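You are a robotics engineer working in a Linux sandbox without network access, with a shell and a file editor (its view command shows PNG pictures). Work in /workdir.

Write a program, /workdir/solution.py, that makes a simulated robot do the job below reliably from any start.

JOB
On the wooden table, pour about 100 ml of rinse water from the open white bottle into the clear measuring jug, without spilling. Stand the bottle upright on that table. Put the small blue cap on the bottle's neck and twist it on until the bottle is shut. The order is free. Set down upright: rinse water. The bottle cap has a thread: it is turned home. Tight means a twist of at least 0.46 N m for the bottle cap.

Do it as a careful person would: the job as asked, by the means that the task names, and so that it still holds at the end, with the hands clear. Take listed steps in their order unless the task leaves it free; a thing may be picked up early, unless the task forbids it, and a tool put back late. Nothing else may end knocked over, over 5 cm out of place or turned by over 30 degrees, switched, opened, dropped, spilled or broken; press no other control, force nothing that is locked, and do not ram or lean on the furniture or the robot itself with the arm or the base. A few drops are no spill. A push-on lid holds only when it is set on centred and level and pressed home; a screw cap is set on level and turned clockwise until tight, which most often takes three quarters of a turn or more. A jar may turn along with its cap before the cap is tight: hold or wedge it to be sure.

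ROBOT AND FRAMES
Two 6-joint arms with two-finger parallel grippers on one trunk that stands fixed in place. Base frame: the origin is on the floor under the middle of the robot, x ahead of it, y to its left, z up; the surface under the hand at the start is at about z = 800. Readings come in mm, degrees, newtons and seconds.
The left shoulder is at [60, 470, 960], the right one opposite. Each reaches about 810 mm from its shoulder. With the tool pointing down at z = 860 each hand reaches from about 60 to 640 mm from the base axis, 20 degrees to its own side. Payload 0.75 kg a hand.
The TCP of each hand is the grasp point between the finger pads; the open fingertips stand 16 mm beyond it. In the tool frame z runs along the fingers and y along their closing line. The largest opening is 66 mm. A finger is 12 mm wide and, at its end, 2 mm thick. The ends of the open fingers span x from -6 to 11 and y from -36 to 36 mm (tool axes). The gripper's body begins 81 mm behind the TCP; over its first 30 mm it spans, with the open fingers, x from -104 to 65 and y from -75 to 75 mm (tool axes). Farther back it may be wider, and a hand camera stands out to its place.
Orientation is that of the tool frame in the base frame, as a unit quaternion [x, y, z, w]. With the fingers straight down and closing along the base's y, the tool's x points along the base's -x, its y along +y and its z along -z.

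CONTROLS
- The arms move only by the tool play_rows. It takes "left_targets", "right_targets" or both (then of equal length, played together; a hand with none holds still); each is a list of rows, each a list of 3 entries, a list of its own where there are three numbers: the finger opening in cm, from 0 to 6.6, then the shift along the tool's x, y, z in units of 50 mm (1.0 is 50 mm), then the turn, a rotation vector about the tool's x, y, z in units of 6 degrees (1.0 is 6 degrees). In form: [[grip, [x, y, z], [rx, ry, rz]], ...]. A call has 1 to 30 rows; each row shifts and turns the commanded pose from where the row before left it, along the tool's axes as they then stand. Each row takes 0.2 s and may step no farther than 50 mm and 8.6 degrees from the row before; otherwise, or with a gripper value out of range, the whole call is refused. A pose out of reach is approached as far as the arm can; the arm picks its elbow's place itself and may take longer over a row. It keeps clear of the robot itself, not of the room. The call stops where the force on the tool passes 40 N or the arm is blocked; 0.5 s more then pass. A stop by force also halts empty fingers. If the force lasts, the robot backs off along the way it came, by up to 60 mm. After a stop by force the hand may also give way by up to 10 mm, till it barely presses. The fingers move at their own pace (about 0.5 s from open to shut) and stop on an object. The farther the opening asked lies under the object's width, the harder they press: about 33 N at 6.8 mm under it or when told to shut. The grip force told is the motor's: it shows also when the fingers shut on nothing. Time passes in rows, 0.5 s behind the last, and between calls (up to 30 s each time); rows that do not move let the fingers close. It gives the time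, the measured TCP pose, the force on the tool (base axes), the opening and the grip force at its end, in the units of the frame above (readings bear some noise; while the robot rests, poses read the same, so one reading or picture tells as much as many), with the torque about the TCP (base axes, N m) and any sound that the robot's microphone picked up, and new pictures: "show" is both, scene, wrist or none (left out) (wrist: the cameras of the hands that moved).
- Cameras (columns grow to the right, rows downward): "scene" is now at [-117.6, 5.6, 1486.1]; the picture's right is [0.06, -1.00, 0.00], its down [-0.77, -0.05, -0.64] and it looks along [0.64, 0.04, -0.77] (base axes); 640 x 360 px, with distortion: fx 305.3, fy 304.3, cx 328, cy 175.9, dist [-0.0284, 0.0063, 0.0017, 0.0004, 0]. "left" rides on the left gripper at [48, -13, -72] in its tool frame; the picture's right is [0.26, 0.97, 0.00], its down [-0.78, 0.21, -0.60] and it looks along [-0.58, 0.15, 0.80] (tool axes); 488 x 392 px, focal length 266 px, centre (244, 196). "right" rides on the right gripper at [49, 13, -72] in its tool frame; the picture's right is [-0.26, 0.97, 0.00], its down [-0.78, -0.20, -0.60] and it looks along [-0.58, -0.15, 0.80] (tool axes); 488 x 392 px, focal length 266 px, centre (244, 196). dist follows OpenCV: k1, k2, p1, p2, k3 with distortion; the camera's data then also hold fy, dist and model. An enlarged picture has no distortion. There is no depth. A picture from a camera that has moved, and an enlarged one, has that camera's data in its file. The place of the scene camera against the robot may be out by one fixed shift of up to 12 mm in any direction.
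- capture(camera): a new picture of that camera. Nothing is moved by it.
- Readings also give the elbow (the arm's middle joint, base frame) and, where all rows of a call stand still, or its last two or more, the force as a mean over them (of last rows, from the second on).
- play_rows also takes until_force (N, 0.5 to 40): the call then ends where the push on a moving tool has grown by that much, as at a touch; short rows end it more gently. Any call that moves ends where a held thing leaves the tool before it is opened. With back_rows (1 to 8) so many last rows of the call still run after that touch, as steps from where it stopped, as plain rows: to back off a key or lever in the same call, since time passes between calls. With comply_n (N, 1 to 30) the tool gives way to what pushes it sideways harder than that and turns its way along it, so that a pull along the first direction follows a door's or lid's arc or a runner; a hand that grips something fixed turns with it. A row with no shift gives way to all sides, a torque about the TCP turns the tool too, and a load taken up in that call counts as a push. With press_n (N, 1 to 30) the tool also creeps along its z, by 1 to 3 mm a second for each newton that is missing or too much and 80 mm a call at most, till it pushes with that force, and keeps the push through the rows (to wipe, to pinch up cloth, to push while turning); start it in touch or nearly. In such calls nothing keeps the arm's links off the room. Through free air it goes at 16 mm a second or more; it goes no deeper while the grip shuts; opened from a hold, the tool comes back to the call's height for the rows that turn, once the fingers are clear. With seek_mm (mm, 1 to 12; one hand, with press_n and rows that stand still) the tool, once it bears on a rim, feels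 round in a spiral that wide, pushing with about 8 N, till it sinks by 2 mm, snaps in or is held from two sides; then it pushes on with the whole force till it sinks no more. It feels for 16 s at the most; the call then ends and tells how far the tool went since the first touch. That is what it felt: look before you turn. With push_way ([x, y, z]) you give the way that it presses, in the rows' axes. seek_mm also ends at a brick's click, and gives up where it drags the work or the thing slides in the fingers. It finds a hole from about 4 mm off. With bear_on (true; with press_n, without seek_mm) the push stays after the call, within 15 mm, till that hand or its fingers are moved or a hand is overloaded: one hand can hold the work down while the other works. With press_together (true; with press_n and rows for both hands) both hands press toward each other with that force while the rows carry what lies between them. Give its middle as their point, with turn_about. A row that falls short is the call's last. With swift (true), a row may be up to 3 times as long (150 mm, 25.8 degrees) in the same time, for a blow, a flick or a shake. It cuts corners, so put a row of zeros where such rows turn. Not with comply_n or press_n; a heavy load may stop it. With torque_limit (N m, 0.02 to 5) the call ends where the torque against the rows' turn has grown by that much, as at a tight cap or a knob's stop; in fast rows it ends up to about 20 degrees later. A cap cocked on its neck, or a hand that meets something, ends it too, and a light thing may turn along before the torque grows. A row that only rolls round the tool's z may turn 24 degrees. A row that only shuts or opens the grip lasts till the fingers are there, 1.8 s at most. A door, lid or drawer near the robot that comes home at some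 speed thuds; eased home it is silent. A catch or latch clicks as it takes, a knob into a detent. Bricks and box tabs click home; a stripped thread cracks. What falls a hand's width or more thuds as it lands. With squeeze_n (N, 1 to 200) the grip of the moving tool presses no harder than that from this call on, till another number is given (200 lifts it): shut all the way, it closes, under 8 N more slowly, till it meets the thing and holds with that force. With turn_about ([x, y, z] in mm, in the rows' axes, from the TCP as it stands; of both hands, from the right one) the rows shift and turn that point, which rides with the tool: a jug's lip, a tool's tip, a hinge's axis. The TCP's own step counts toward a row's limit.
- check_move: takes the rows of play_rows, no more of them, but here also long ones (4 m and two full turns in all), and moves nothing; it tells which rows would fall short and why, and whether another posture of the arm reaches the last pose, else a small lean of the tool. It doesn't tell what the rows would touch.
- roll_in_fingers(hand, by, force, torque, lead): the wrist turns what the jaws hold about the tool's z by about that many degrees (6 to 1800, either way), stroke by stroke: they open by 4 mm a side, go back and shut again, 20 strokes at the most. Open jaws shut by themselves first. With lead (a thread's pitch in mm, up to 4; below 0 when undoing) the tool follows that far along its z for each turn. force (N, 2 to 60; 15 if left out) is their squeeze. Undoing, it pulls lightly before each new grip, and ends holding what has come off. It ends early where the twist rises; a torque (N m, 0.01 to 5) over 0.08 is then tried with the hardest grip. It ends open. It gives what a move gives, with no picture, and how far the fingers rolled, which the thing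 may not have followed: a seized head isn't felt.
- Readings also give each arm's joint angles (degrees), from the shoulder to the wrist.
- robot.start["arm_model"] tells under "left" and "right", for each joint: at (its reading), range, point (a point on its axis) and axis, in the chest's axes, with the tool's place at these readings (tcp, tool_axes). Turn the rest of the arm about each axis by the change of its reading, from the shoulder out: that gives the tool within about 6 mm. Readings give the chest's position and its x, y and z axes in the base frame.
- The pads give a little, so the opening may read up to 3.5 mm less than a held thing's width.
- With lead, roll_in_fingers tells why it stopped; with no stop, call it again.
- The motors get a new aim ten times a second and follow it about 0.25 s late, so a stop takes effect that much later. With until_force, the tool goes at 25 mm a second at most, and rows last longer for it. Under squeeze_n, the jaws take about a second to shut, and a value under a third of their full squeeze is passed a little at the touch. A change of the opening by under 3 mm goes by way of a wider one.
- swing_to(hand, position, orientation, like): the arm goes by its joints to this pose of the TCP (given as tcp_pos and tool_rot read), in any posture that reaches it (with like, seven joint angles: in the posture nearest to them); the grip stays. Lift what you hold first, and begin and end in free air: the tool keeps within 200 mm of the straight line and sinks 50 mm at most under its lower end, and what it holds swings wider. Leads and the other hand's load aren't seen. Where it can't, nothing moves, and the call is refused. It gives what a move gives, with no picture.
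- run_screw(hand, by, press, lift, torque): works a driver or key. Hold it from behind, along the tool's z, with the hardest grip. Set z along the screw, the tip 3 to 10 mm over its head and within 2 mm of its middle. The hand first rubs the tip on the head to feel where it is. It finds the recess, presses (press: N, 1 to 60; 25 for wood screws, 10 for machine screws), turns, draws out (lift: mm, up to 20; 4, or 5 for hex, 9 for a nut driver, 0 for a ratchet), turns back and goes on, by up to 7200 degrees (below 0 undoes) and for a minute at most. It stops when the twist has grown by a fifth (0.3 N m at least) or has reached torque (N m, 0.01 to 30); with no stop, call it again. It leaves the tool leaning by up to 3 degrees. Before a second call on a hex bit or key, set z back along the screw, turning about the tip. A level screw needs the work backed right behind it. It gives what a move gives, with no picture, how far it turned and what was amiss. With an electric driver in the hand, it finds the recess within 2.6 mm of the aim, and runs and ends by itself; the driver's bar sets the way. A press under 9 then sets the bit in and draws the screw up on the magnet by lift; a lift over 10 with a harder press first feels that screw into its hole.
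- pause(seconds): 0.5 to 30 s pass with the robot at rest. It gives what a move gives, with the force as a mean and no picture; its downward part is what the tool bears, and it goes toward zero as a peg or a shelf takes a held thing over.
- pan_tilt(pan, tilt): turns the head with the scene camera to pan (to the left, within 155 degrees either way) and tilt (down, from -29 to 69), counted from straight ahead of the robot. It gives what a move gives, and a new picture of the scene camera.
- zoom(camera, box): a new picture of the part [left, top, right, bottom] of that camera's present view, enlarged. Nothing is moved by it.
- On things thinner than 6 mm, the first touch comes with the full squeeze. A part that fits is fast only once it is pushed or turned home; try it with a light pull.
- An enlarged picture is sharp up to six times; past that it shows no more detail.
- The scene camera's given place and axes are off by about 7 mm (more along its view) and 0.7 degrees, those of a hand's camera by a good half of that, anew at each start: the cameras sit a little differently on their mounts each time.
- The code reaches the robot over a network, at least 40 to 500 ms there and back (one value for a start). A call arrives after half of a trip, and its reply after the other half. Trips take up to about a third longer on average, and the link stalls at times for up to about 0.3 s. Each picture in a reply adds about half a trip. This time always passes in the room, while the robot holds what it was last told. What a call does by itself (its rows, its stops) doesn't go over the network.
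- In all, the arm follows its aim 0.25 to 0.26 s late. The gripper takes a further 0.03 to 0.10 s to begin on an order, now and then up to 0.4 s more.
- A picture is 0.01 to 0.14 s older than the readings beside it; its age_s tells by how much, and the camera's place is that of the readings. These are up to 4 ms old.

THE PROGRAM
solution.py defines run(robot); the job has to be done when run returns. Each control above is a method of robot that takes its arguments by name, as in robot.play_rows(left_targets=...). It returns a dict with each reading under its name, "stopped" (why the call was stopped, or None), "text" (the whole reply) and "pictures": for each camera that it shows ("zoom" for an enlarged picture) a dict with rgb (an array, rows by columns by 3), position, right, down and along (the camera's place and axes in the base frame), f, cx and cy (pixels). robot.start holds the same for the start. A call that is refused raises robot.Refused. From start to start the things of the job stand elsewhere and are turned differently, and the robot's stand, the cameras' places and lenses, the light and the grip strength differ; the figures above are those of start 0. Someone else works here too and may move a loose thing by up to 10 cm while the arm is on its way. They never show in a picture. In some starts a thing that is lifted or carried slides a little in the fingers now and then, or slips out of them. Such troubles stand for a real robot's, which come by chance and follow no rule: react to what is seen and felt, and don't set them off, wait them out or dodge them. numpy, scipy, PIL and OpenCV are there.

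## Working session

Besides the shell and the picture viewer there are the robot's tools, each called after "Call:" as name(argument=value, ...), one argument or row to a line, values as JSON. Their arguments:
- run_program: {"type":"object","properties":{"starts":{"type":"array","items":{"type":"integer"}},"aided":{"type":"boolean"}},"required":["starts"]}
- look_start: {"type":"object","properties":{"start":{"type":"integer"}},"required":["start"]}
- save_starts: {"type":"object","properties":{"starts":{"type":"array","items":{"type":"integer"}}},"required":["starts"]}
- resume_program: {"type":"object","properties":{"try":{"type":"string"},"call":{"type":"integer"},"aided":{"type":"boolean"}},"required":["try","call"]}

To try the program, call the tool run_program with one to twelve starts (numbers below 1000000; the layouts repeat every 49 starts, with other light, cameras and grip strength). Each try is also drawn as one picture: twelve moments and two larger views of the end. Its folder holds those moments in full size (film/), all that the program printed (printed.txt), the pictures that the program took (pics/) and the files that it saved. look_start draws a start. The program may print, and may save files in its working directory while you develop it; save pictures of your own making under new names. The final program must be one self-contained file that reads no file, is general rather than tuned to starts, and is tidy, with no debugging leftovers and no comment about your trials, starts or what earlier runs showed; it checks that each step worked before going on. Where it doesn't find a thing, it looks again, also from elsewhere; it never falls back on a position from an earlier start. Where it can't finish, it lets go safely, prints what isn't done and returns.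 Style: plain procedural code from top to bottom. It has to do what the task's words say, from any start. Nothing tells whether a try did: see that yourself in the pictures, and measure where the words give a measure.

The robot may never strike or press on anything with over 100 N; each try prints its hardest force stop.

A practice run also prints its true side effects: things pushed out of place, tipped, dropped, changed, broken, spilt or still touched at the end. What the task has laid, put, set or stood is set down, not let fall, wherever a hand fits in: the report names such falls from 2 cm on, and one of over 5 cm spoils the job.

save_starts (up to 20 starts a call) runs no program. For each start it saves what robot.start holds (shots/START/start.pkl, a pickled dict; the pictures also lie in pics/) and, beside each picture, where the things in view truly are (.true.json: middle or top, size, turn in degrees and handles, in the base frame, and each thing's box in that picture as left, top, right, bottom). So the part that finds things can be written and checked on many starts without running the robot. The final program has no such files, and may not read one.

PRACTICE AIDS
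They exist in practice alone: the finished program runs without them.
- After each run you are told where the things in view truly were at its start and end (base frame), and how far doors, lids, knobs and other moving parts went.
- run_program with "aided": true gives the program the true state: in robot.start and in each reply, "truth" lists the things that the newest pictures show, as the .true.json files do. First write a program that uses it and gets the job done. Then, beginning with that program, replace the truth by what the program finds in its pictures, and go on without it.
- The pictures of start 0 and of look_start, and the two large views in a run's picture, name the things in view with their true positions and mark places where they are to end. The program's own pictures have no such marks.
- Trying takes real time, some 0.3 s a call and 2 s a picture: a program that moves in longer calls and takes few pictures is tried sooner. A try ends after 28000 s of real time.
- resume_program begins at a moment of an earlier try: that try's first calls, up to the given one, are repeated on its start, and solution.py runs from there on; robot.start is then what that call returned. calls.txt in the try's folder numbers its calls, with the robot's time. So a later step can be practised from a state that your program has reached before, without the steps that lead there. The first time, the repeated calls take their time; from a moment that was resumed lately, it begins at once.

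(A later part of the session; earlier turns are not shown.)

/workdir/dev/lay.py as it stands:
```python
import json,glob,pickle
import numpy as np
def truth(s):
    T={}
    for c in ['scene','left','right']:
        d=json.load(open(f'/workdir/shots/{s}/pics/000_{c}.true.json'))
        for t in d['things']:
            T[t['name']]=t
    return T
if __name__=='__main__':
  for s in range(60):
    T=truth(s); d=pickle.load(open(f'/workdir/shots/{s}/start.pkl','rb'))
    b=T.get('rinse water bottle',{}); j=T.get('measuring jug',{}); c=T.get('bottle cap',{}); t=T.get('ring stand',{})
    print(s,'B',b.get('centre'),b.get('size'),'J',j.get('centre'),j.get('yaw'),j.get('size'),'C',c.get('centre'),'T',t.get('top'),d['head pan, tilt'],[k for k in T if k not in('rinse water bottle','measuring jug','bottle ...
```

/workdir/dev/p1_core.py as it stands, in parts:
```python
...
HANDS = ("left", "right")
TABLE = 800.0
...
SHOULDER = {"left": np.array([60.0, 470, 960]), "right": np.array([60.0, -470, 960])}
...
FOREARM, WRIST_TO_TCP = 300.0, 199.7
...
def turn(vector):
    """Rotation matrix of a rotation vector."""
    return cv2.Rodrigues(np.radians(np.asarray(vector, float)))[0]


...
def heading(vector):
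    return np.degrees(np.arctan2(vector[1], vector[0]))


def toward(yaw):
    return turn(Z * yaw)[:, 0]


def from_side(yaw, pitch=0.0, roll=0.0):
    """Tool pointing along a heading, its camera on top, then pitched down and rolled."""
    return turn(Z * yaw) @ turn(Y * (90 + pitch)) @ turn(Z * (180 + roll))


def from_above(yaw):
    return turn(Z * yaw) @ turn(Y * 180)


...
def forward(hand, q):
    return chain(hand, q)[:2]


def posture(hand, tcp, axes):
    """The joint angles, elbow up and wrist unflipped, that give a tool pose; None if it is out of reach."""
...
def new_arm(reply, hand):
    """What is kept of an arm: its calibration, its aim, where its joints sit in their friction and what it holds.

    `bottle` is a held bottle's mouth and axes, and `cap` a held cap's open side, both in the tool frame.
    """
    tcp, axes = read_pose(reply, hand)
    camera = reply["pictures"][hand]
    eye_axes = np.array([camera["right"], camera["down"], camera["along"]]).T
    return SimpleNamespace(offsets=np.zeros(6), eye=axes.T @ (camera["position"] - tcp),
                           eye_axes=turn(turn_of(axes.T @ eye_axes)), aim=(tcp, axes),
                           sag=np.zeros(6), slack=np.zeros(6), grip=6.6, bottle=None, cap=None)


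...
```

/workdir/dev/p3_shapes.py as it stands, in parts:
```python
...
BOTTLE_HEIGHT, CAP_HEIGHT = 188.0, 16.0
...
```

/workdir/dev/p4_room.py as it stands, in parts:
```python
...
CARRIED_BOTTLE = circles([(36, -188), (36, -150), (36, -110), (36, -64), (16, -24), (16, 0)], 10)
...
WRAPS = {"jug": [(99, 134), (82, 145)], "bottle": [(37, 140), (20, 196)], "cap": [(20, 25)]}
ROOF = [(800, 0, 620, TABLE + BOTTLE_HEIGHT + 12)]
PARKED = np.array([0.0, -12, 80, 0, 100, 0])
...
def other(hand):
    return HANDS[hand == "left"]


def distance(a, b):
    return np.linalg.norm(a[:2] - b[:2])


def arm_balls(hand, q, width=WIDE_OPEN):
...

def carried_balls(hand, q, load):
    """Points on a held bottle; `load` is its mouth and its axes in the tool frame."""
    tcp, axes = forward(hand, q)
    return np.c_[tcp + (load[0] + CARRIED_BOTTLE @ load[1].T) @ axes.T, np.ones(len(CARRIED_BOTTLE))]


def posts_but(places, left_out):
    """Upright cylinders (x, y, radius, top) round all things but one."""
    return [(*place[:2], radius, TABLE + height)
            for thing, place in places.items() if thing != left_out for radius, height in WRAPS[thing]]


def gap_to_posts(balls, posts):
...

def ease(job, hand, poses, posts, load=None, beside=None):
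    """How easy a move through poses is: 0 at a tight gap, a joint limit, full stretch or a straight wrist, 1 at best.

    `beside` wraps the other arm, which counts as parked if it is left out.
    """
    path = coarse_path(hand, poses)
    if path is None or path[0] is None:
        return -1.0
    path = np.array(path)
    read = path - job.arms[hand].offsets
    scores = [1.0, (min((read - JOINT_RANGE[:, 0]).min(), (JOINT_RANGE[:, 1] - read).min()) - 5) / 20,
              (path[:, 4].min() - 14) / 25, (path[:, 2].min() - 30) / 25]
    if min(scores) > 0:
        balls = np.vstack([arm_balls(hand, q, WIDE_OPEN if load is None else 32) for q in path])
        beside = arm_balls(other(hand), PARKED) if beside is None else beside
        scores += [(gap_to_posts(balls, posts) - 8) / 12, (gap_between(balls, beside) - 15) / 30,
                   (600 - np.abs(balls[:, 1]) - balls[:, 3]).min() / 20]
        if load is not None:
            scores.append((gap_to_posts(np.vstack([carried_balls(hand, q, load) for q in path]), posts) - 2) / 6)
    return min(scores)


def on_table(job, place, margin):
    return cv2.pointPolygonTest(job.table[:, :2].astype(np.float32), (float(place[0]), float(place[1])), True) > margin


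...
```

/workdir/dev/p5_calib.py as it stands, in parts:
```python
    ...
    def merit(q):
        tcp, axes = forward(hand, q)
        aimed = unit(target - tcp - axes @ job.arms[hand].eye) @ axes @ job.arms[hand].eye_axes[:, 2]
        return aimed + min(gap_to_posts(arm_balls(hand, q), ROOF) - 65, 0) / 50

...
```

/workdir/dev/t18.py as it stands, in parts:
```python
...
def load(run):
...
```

```bash
cd /workdir/dev; mkdir -p old/c5; cp p[1-9]_*.py mock.py old/c5/
cat > p7_plan.py <<'E'


# ---------------------------------------------------------------- planning grips, carries and the pour

# Heights of the TCP over the table, for a hand that comes from the side and for one that points down.
NECK_GRIP, SHOULDER_GRIP, OVER_MOUTH, HIGH = 171.0, 145.0, 216.0, 325.0
CAP_GRIP, OVER_NECK = 19.5, 250.0
CARRY_LIFT = 25.0
# The axes of a bottle that is held from the side, and where its mouth is in a fresh grip, in the tool frame.
HELD_AXES = from_side(0).T
HELD_MOUTH = X * (BOTTLE_HEIGHT - NECK_GRIP)
# The way to the pour: the mouth's distance from the jug's axis, its height, the tilt, and the share of the spin.
POUR_WAY = ((160, BOTTLE_HEIGHT + CARRY_LIFT, 0, 0), (115, 240, 45, 0.2), (32, 230, 68, 1), (20, 220, 76, 1),
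            (20, 220, 87, 1))
# A spin about the bottle's axis points the fingers down, so that water which meets them still runs into the jug.
SPINS = (24, 16, 8, 0)
CAN_LIFT = 0.45


def side_approach(place, yaw, height=NECK_GRIP):
    """Tool poses that come down on a standing bottle: high over it, just over it and round it."""
    axes = from_side(yaw)
    return [(place + Z * HIGH - toward(yaw) * 40, axes), (place + Z * OVER_MOUTH, axes), (place + Z * height, axes)]


def top_approach(hand, place, yaw, lean):
    """Tool poses that come down on the cap, the tool leaning away from the arm's shoulder."""
    outward = toward(heading(place - SHOULDER[hand]))
    axes = turn(np.cross(outward, Z) * lean) @ from_above(yaw)
    return [(place + Z * OVER_NECK - outward * 80, axes), (place + Z * 65, axes),
            (place + Z * (CAP_GRIP + lean / 15), axes)]


def carry_pose(place, yaw, lift, mouth=HELD_MOUTH):
    """The tool pose that holds the bottle upright, so far above a place."""
    axes = from_side(yaw)
    return place + Z * (BOTTLE_HEIGHT + lift) - axes @ mouth, axes


def pour_poses(jug, plan, steps, mouth=HELD_MOUTH):
    """Tool poses that tilt the bottle sideways, toward the jug. With little spin the hand has to stay higher."""
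    way, poses = toward(plan.yaw + 90 * plan.sense), []
    for back, height, tilt, share in steps:
        axes = turn(np.cross(Z, way) * tilt) @ from_side(plan.yaw + plan.sense * plan.spin * share)
        poses.append((jug + Z * (height + share * max(20 - plan.spin, 0)) - way * back - axes @ mouth, axes))
    return poses


def strength(hand, tcp, axes):
    """How easily the shoulder bears the bottle in a pose, from 0 to 1."""
    wrist, middle = tcp - axes[:, 2] * WRIST_TO_TCP, tcp - axes[:, 0] * 103
    return min((1240 - distance(wrist, SHOULDER[hand]) - distance(middle, SHOULDER[hand])) / 130, 1.0)


def by_ease(options):
    return sorted((option for option in options if option.ease > 0), key=lambda option: -option.ease)


def easiest(options):
    return next(iter(by_ease(options)), SimpleNamespace(ease=0.0))


def yaws_for(hand, place):
    return heading(place - SHOULDER[hand]) + np.arange(-90, 91, 10)


def side_grips(job, hand, place, height=NECK_GRIP):
    """The side grips that a hand can take of the bottle at a place, the easiest first."""
    posts = posts_but(job.places, "bottle")
    return by_ease(SimpleNamespace(ease=ease(job, hand, side_approach(place, yaw, height), posts), place=place, yaw=yaw)
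                   for yaw in yaws_for(hand, place))


def is_free(job, thing, place):
    """Whether a thing can be set down at a place."""
    return on_table(job, place, 65) and all(distance(place, taken) > WRAPS[thing][0][0] + WRAPS[name][0][0] + 20
                                            for name, taken in job.places.items() if name != thing)


def free_places(job, thing, near):
    grid = (np.array([x, y, TABLE]) for x in range(260, 640, 40) for y in range(-200, 400, 40))
    return sorted((place for place in grid if is_free(job, thing, place)), key=lambda place: distance(place, near))


def pours(job, hand):
    """The ways in which a hand can pour, each with the place at which the bottle is still upright."""
    jug, posts, plans = job.places["jug"], posts_but(job.places, "bottle"), []
    for yaw in yaws_for(hand, jug):
        for sense in (1, -1):
            place = jug - toward(yaw + 90 * sense) * POUR_WAY[0][0]
            start = ease(job, hand, side_approach(place, yaw), posts) if is_free(job, "bottle", place) else 0
            for spin in SPINS if start > 0 else ():
                plan = SimpleNamespace(place=place, yaw=yaw, sense=sense, spin=spin)
                poses = pour_poses(jug, plan, POUR_WAY)
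                score = min(start, ease(job, hand, poses, posts, HELD_MOUTH), *(strength(hand, *pose) for pose in poses))
                plan.ease = min(score / 0.4, 0.7 + 0.3 * score) * (0.4 + spin / 40)
                plans.append(plan)
    return by_ease(plans)


def best_carry(job, hand, grips, ends):
    """The easiest carry from one of some grips to one of some ends, even if the bottle should trail on the table."""
    best, posts = easiest([]), posts_but(job.places, "bottle")
    carries = []
    for grip in grips:
        lifted = strength(hand, *carry_pose(grip.place, grip.yaw, 0)) > CAN_LIFT
        carries += [SimpleNamespace(ease=min(grip.ease, 1 if lifted else 0.5) ** 0.5 * end.ease
                                    * (1 - abs(grip.yaw - end.yaw) / 600), hand=hand, grip=grip, end=end) for end in ends]
    for plan in by_ease(carries)[:150]:
        if plan.ease <= best.ease:
            break
        poses = [carry_pose(stop.place, stop.yaw, 0) for stop in (plan.grip, plan.end)]
        plan.ease *= min(ease(job, hand, poses, posts, HELD_MOUTH) / 0.5, 1)
        best = easiest([best, plan])
    return best


def plan_move(job, grips, merit):
    """The easiest carry, from the hands' given grips, to a free place that has merit for what comes next."""
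    best, most = easiest([]), 0.0
    for place in free_places(job, "bottle", job.places["bottle"]):
        ends = {hand: side_grips(job, hand, place) for hand in grips if grips[hand]}
        for hand in ends:
            for end in ends[hand]:
                end.ease = min(end.ease, strength(hand, *carry_pose(place, end.yaw, 0)) / CAN_LIFT - 0.5)
        if easiest(end for hand in ends for end in ends[hand]).ease > best.ease:
            value = merit(place)
            for hand in ends:
                for end in ends[hand]:
                    end.ease = min(end.ease, value)
                best = easiest([best, best_carry(job, hand, grips[hand], by_ease(ends[hand]))])
        if best.ease > 0.65:
            break
    return best


def cap_grips(job, hand, places, lean=0, beside=None):
    """The grips that a hand can take of the cap from above, the easiest first."""
    cap, posts = places["cap"], posts_but(places, "cap")
    yaws = heading(cap - SHOULDER[hand]) + (np.array([0, 45, -45, 90, -90, 135, -135]) if lean == 0 else np.zeros(1))
    return by_ease(SimpleNamespace(ease=ease(job, hand, top_approach(hand, cap, yaw, lean), posts, beside=beside),
                                   hand=hand, yaw=yaw, lean=lean) for yaw in yaws)


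def plan_capping(job, place):
    """The easiest pair of grips, one of the bottle at a place and one of the cap, for shutting the bottle."""
    plans = []
    for capper in HANDS:
        holder, reach = other(capper), min((535 - distance(place, SHOULDER[capper])) / 65, 1)
        for hold in side_grips(job, holder, place, SHOULDER_GRIP)[:2] if reach > 0 else []:
            holding = arm_balls(holder, posture(holder, *side_approach(place, hold.yaw, SHOULDER_GRIP)[-1]))
            grip = easiest(cap_grips(job, capper, {**job.places, "bottle": place}, beside=holding))
            plans.append(SimpleNamespace(ease=min(reach, 1.5 * hold.ease, 4 * grip.ease), hold=hold, grip=grip))
    return easiest(plans)
E
python3 - <<'E'
import re
def sub(f,a,b,n=1):
    s=open(f).read(); assert a in s,(f,a); open(f,'w').write(s.replace(a,b) if n==0 else s.replace(a,b,n))
sub('p1_core.py','''def from_side(yaw, pitch=0.0, roll=0.0):
    """Tool pointing along a heading, its camera on top, then pitched down and rolled."""
    return turn(Z * yaw) @ turn(Y * (90 + pitch)) @ turn(Z * (180 + roll))''','''def from_side(yaw, pitch=0.0):
    """Tool pointing along a heading, its camera on top, and pitched down."""
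    return turn(Z * yaw) @ turn(Y * (90 + pitch)) @ turn(Z * 180)''')
sub('p1_core.py','''    `bottle` is a held bottle's mouth and axes, and `cap` a held cap's open side, both in the tool frame.
''','''    `mouth` is that of a held bottle and `cap` the open side of a held cap, both in the tool frame;
    `table` is the table's height as this arm measures it.
''')
sub('p1_core.py','grip=6.6, bottle=None, cap=None)','grip=6.6, mouth=None, cap=None, table=TABLE)')
sub('p4_room.py','''def carried_balls(hand, q, load):
    """Points on a held bottle; `load` is its mouth and its axes in the tool frame."""
    tcp, axes = forward(hand, q)
    return np.c_[tcp + (load[0] + CARRIED_BOTTLE @ load[1].T) @ axes.T, np.ones(len(CARRIED_BOTTLE))]''','''def carried_balls(hand, q, mouth):
    """Points on a bottle that is held from the side, its mouth at a given place in the tool frame."""
    tcp, axes = forward(hand, q)
    return np.c_[tcp + (mouth + CARRIED_BOTTLE @ from_side(0)) @ axes.T, np.ones(len(CARRIED_BOTTLE))]''')
sub('p4_room.py','def ease(job, hand, poses, posts, load=None, beside=None):','def ease(job, hand, poses, posts, mouth=None, beside=None):')
sub('p4_room.py','''    `beside` wraps the other arm, which counts as parked if it is left out.''','''    `mouth` is that of a held bottle; `beside` wraps the other arm, which counts as parked if it is left out.''')
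sub('p4_room.py','WIDE_OPEN if load is None else 32','WIDE_OPEN if mouth is None else 32')
sub('p4_room.py','''        if load is not None:
            scores.append((gap_to_posts(np.vstack([carried_balls(hand, q, load) for q in path]), posts) - 2) / 6)''','''        if mouth is not None:
            scores.append((gap_to_posts(np.vstack([carried_balls(hand, q, mouth) for q in path]), posts) - 4) / 12)''')
sub('p4_room.py','''ROOF = [(800, 0, 620, TABLE + BOTTLE_HEIGHT + 12)]''','''# What a hand has to stay clear of on its way: all that stands on the table, the trunk and the mast of the head.
ROOF = [(800, 0, 620, TABLE + BOTTLE_HEIGHT + 12), (60, 0, 300, 980), (-170, 0, 180, 1600)]''')
E
cat > t9.py <<'E'
from v import *
from lay import truth
import pickle
def mkjob(s):
    T=truth(s); d=pickle.load(open(f'/workdir/shots/{s}/start.pkl','rb')); p=d['pictures']['scene']
    t=np.array(T['ring stand']['top'][:2])
    job=SimpleNamespace(arms={h:SimpleNamespace(offsets=np.zeros(6)) for h in HANDS},scene_pose=(np.array(p['position']),np.eye(3)),scene_error=np.zeros(6),shots=[])
    job.table=np.array([np.r_[t+np.array(c)*[650,440],800] for c in ((-1,-1),(1,-1),(1,1),(-1,1))])
    job.places=dict(jug=np.r_[T['measuring jug']['centre'][:2],800.]-12.5*toward(T['measuring jug']['yaw']),bottle=np.r_[T['rinse water bottle']['centre'][:2],800.],cap=np.r_[t+[-430,130],800.])
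    return job
def f(g):
    if isinstance(g,SimpleNamespace): return '('+' '.join(f'{k[0:2]}={f(v)}' for k,v in vars(g).items())+')'
    if isinstance(g,str): return g[0]
    if isinstance(g,np.ndarray): return '%d,%d'%tuple(g[:2])
    return '%.2g'%g if abs(g)<1.01 else '%d'%g
if __name__=='__main__':
  for s in map(int,sys.argv[1:]) if len(sys.argv)>1 else range(49):
    try: job=mkjob(s)
    except KeyError as e: print(s,'missing',e); continue
    t0=time.process_time(); out=[]
    for n in range(3):
        ways={hand:pours(job,hand) for hand in HANDS}
        def plan_from(place):
            return easiest(best_carry(job, hand, side_grips(job, hand, place), ways[hand]) for hand in HANDS if ways[hand])
        plan=plan_from(job.places['bottle']); top=easiest(w for h in HANDS for w in ways[h])
        if plan.ease>0.3*top.ease: break
        mv = plan_move(job, {hand: side_grips(job, hand, job.places["bottle"]) for hand in HANDS}, lambda place: plan_from(place).ease/top.ease)
        out.append('MOVE %.2f'%mv.ease+(' %s %s'%(mv.hand[0],f(mv.end.place)) if mv.ease else ''))
        if mv.ease<=0: break
        job.places['bottle']=mv.end.place
    if plan.ease<=0: print(s,out,'FAIL',f(top)); continue
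    out.append('pour %.2f/%.2f %s spin %d grip %.2f str %.2f/%.2f'%(plan.ease,top.ease,plan.hand[0],plan.end.spin,plan.grip.ease,strength(plan.hand,*carry_pose(plan.grip.place,plan.grip.yaw,0)),min(strength(plan.hand,*p) for p in pour_poses(job.places['jug'],plan.end,POUR_WAY))))
    job.places['bottle']=plan.end.place
    mv=plan_move(job,{plan.hand:[SimpleNamespace(ease=1,place=plan.end.place,yaw=plan.end.yaw)]},lambda place: plan_capping(job,place).ease)
    out.append('stand %.2f %s'%(mv.ease,f(mv.end.place) if mv.ease else ''))
    if mv.ease>0: job.places['bottle']=mv.end.place
    c=plan_capping(job,job.places['bottle'])
    out.append('cap %.2f %s reach %s'%(c.ease,c.grip.hand[0] if c.ease else '-',[f(easiest(cap_grips(job,h,{'cap':job.places['cap']})).ease) for h in HANDS]))
    print(s,' | '.join(out),'cpu',round(time.process_time()-t0),flush=True)
E
(python3 t9.py $(seq 0 2 48) > /tmp/a.txt 2>&1 &  python3 t9.py $(seq 1 2 48) > /tmp/b.txt 2>&1; wait); sort -n /tmp/a.txt /tmp/b.txt
```

```text
0 pour 0.33/0.34 r spin 8 grip 1.00 str 0.82/0.23 | stand 0.81 340,80 | cap 0.84 l reach ['1', '0'] cpu 11
1 pour 0.39/0.57 r spin 8 grip 0.58 str -0.36/0.82 | stand 0.80 340,80 | cap 0.84 l reach ['1', '0'] cpu 12
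2 pour 1.00/1.00 r spin 24 grip 1.00 str 1.00/1.00 | stand 0.79 380,120 | cap 0.93 l reach ['1', '0'] cpu 4
3 pour 0.99/1.00 r spin 24 grip 1.00 str 1.00/1.00 | stand 0.82 340,80 | cap 0.84 l reach ['1', '0'] cpu 9
4 pour 0.65/0.65 r spin 16 grip 1.00 str 1.00/1.00 | stand 0.82 340,80 | cap 0.84 l reach ['1', '0'] cpu 11
5 pour 0.74/1.00 l spin 16 grip 1.00 str 1.00/1.00 | stand 0.66 340,160 | cap 0.67 l reach ['1', '0'] cpu 6
6 pour 0.65/0.93 r spin 24 grip 0.70 str -0.04/1.00 | stand 0.78 380,120 | cap 0.93 l reach ['0.89', '0'] cpu 8
7 MOVE 0.69 l 500,120 | pour 0.48/0.69 r spin 16 grip 0.57 str -0.37/1.00 | stand 0.35 420,120 | cap 0.51 l reach ['0.64', '0'] cpu 17
8 pour 1.00/1.00 r spin 24 grip 1.00 str 0.92/1.00 | stand 0.77 380,120 | cap 0.93 l reach ['0.89', '0'] cpu 7
9 pour 0.94/1.00 r spin 24 grip 0.89 str 0.47/1.00 | stand 0.84 340,80 | cap 0.84 l reach ['1', '0'] cpu 6
10 pour 1.00/1.00 r spin 24 grip 1.00 str 1.00/1.00 | stand 0.80 340,80 | cap 0.84 l reach ['1', '0'] cpu 11
11 pour 0.44/0.72 r spin 16 grip 0.69 str -0.17/0.72 | stand 0.79 380,120 | cap 0.93 l reach ['0.89', '0'] cpu 9
12 MOVE 0.34 l 420,40 | pour 0.92/0.92 r spin 24 grip 1.00 str 0.98/1.00 | stand 0.84 340,80 | cap 0.84 l reach ['1', '0'] cpu 52
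13 pour 1.00/1.00 r spin 24 grip 1.00 str 0.90/1.00 | stand 0.82 340,80 | cap 0.84 l reach ['1', '0'] cpu 8
14 pour 0.44/0.63 r spin 16 grip 0.67 str -0.23/1.00 | stand 0.80 340,80 | cap 0.84 l reach ['1', '0'] cpu 14
15 pour 0.68/1.00 r spin 24 grip 0.60 str -0.33/1.00 | stand 0.84 340,80 | cap 0.84 l reach ['1', '0'] cpu 4
16 pour 0.86/0.88 r spin 24 grip 1.00 str 0.68/0.59 | stand 0.82 340,80 | cap 0.84 l reach ['1', '0'] cpu 12
17 pour 0.98/1.00 r spin 24 grip 1.00 str 1.00/1.00 | stand 0.79 380,120 | cap 0.93 l reach ['1', '0'] cpu 5
18 pour 0.45/0.73 r spin 16 grip 0.55 str -0.40/0.79 | stand 0.33 420,120 | cap 0.34 l reach ['0.086', '0'] cpu 6
19 pour 0.99/1.00 r spin 24 grip 1.00 str 1.00/1.00 | stand 0.78 380,120 | cap 0.93 l reach ['0.89', '0'] cpu 8
20 pour 0.58/0.92 r spin 24 grip 0.47 str -0.15/0.85 | stand 0.33 420,120 | cap 0.34 l reach ['0.086', '0'] cpu 5
21 MOVE 0.70 l 500,80 | pour 0.65/0.92 r spin 24 grip 0.70 str -0.04/1.00 | stand 0.84 340,80 | cap 0.84 l reach ['1', '0'] cpu 20
22 pour 0.47/0.64 l spin 8 grip 1.00 str 1.00/0.32 | stand 0.81 420,160 | cap 0.82 l reach ['0.64', '0'] cpu 8
23 MOVE 0.66 l 460,80 | pour 0.46/0.71 r spin 24 grip 0.81 str 0.48/0.31 | stand 0.70 340,120 | cap 1.00 l reach ['1', '0'] cpu 15
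24 MOVE 0.70 l 500,0 | pour 0.92/0.92 r spin 24 grip 1.00 str 0.68/0.95 | stand 0.84 340,80 | cap 0.84 l reach ['1', '0'] cpu 22
25 pour 0.66/0.86 l spin 16 grip 1.00 str 1.00/1.00 | stand 0.93 380,120 | cap 0.93 l reach ['1', '0'] cpu 7
26 pour 0.85/1.00 r spin 24 grip 0.81 str 0.49/1.00 | stand 0.84 340,80 | cap 0.84 l reach ['1', '0'] cpu 5
27 pour 0.73/0.74 r spin 16 grip 1.00 str 1.00/1.00 | stand 0.82 340,80 | cap 0.84 l reach ['1', '0'] cpu 11
28 MOVE 0.68 l 540,80 | pour 0.33/0.48 r spin 8 grip 0.64 str -0.28/0.35 | stand 0.80 340,80 | cap 0.84 l reach ['1', '0'] cpu 16
29 pour 0.93/0.94 r spin 24 grip 1.00 str 1.00/0.80 | stand 0.32 420,120 | cap 0.34 l reach ['0.086', '0'] cpu 5
30 MOVE 0.69 l 540,80 | pour 0.34/0.48 r spin 8 grip 0.64 str -0.28/0.34 | stand 0.35 420,120 | cap 0.51 l reach ['0.64', '0'] cpu 11
31 pour 0.66/0.69 r spin 16 grip 1.00 str 0.85/1.00 | stand 0.78 380,120 | cap 0.93 l reach ['1', '0'] cpu 10
32 MOVE 0.75 l 500,40 | pour 0.53/0.71 r spin 16 grip 0.82 str 0.58/0.59 | stand 0.80 380,120 | cap 0.93 l reach ['1', '0'] cpu 13
33 pour 0.70/0.71 r spin 16 grip 1.00 str 1.00/1.00 | stand 0.79 380,120 | cap 0.93 l reach ['0.89', '0'] cpu 9
34 pour 0.50/0.50 l spin 8 grip 1.00 str 1.00/0.47 | stand 0.79 420,160 | cap 0.82 l reach ['1', '0'] cpu 8
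35 pour 0.69/1.00 r spin 24 grip 0.64 str -0.12/1.00 | stand 0.82 340,80 | cap 0.84 l reach ['1', '0'] cpu 10
36 pour 0.34/0.49 r spin 8 grip 0.68 str -0.19/0.41 | stand 0.80 380,120 | cap 0.93 l reach ['1', '0'] cpu 11
37 pour 0.31/0.92 r spin 24 grip 0.31 str -0.69/0.85 | stand 0.84 340,80 | cap 0.84 l reach ['1', '0'] cpu 10
38 pour 1.00/1.00 r spin 24 grip 1.00 str 1.00/1.00 | stand 0.75 380,120 | cap 0.93 l reach ['0.89', '0'] cpu 8
39 pour 0.99/1.00 r spin 24 grip 1.00 str 1.00/1.00 | stand 0.82 340,80 | cap 0.84 l reach ['1', '0'] cpu 10
40 pour 1.00/1.00 r spin 24 grip 1.00 str 1.00/1.00 | stand 0.83 340,80 | cap 0.84 l reach ['1', '0'] cpu 4
41 pour 0.34/1.00 l spin 8 grip 0.70 str -0.11/0.44 | stand 0.93 380,120 | cap 0.93 l reach ['1', '0'] cpu 7
42 MOVE 0.68 l 540,80 | pour 0.62/0.91 r spin 24 grip 0.64 str -0.28/0.76 | stand 0.78 380,120 | cap 0.93 l reach ['0.89', '0'] cpu 16
43 pour 0.91/0.96 r spin 24 grip 0.89 str 0.47/0.88 | stand 0.79 380,120 | cap 0.93 l reach ['1', '0'] cpu 4
44 pour 0.84/1.00 r spin 24 grip 0.81 str 0.52/1.00 | stand 0.65 300,40 | cap 0.65 l reach ['1', '0'] cpu 6
45 MOVE 0.69 l 500,0 | pour 0.94/0.95 r spin 24 grip 1.00 str 0.68/0.83 | stand 0.77 380,120 | cap 0.93 l reach ['0.89', '0'] cpu 17
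46 pour 0.48/1.00 l spin 8 grip 1.00 str 1.00/0.47 | stand 0.93 380,120 | cap 0.93 l reach ['1', '0'] cpu 8
47 pour 0.95/1.00 r spin 24 grip 0.91 str 0.74/1.00 | stand 0.00  | cap 0.00 - reach ['1', '0'] cpu 14
48 pour 0.25/0.71 r spin 24 grip 0.24 str -0.32/0.33 | stand 0.23 420,120 | cap 0.34 l reach ['0.086', '0'] cpu 6
```

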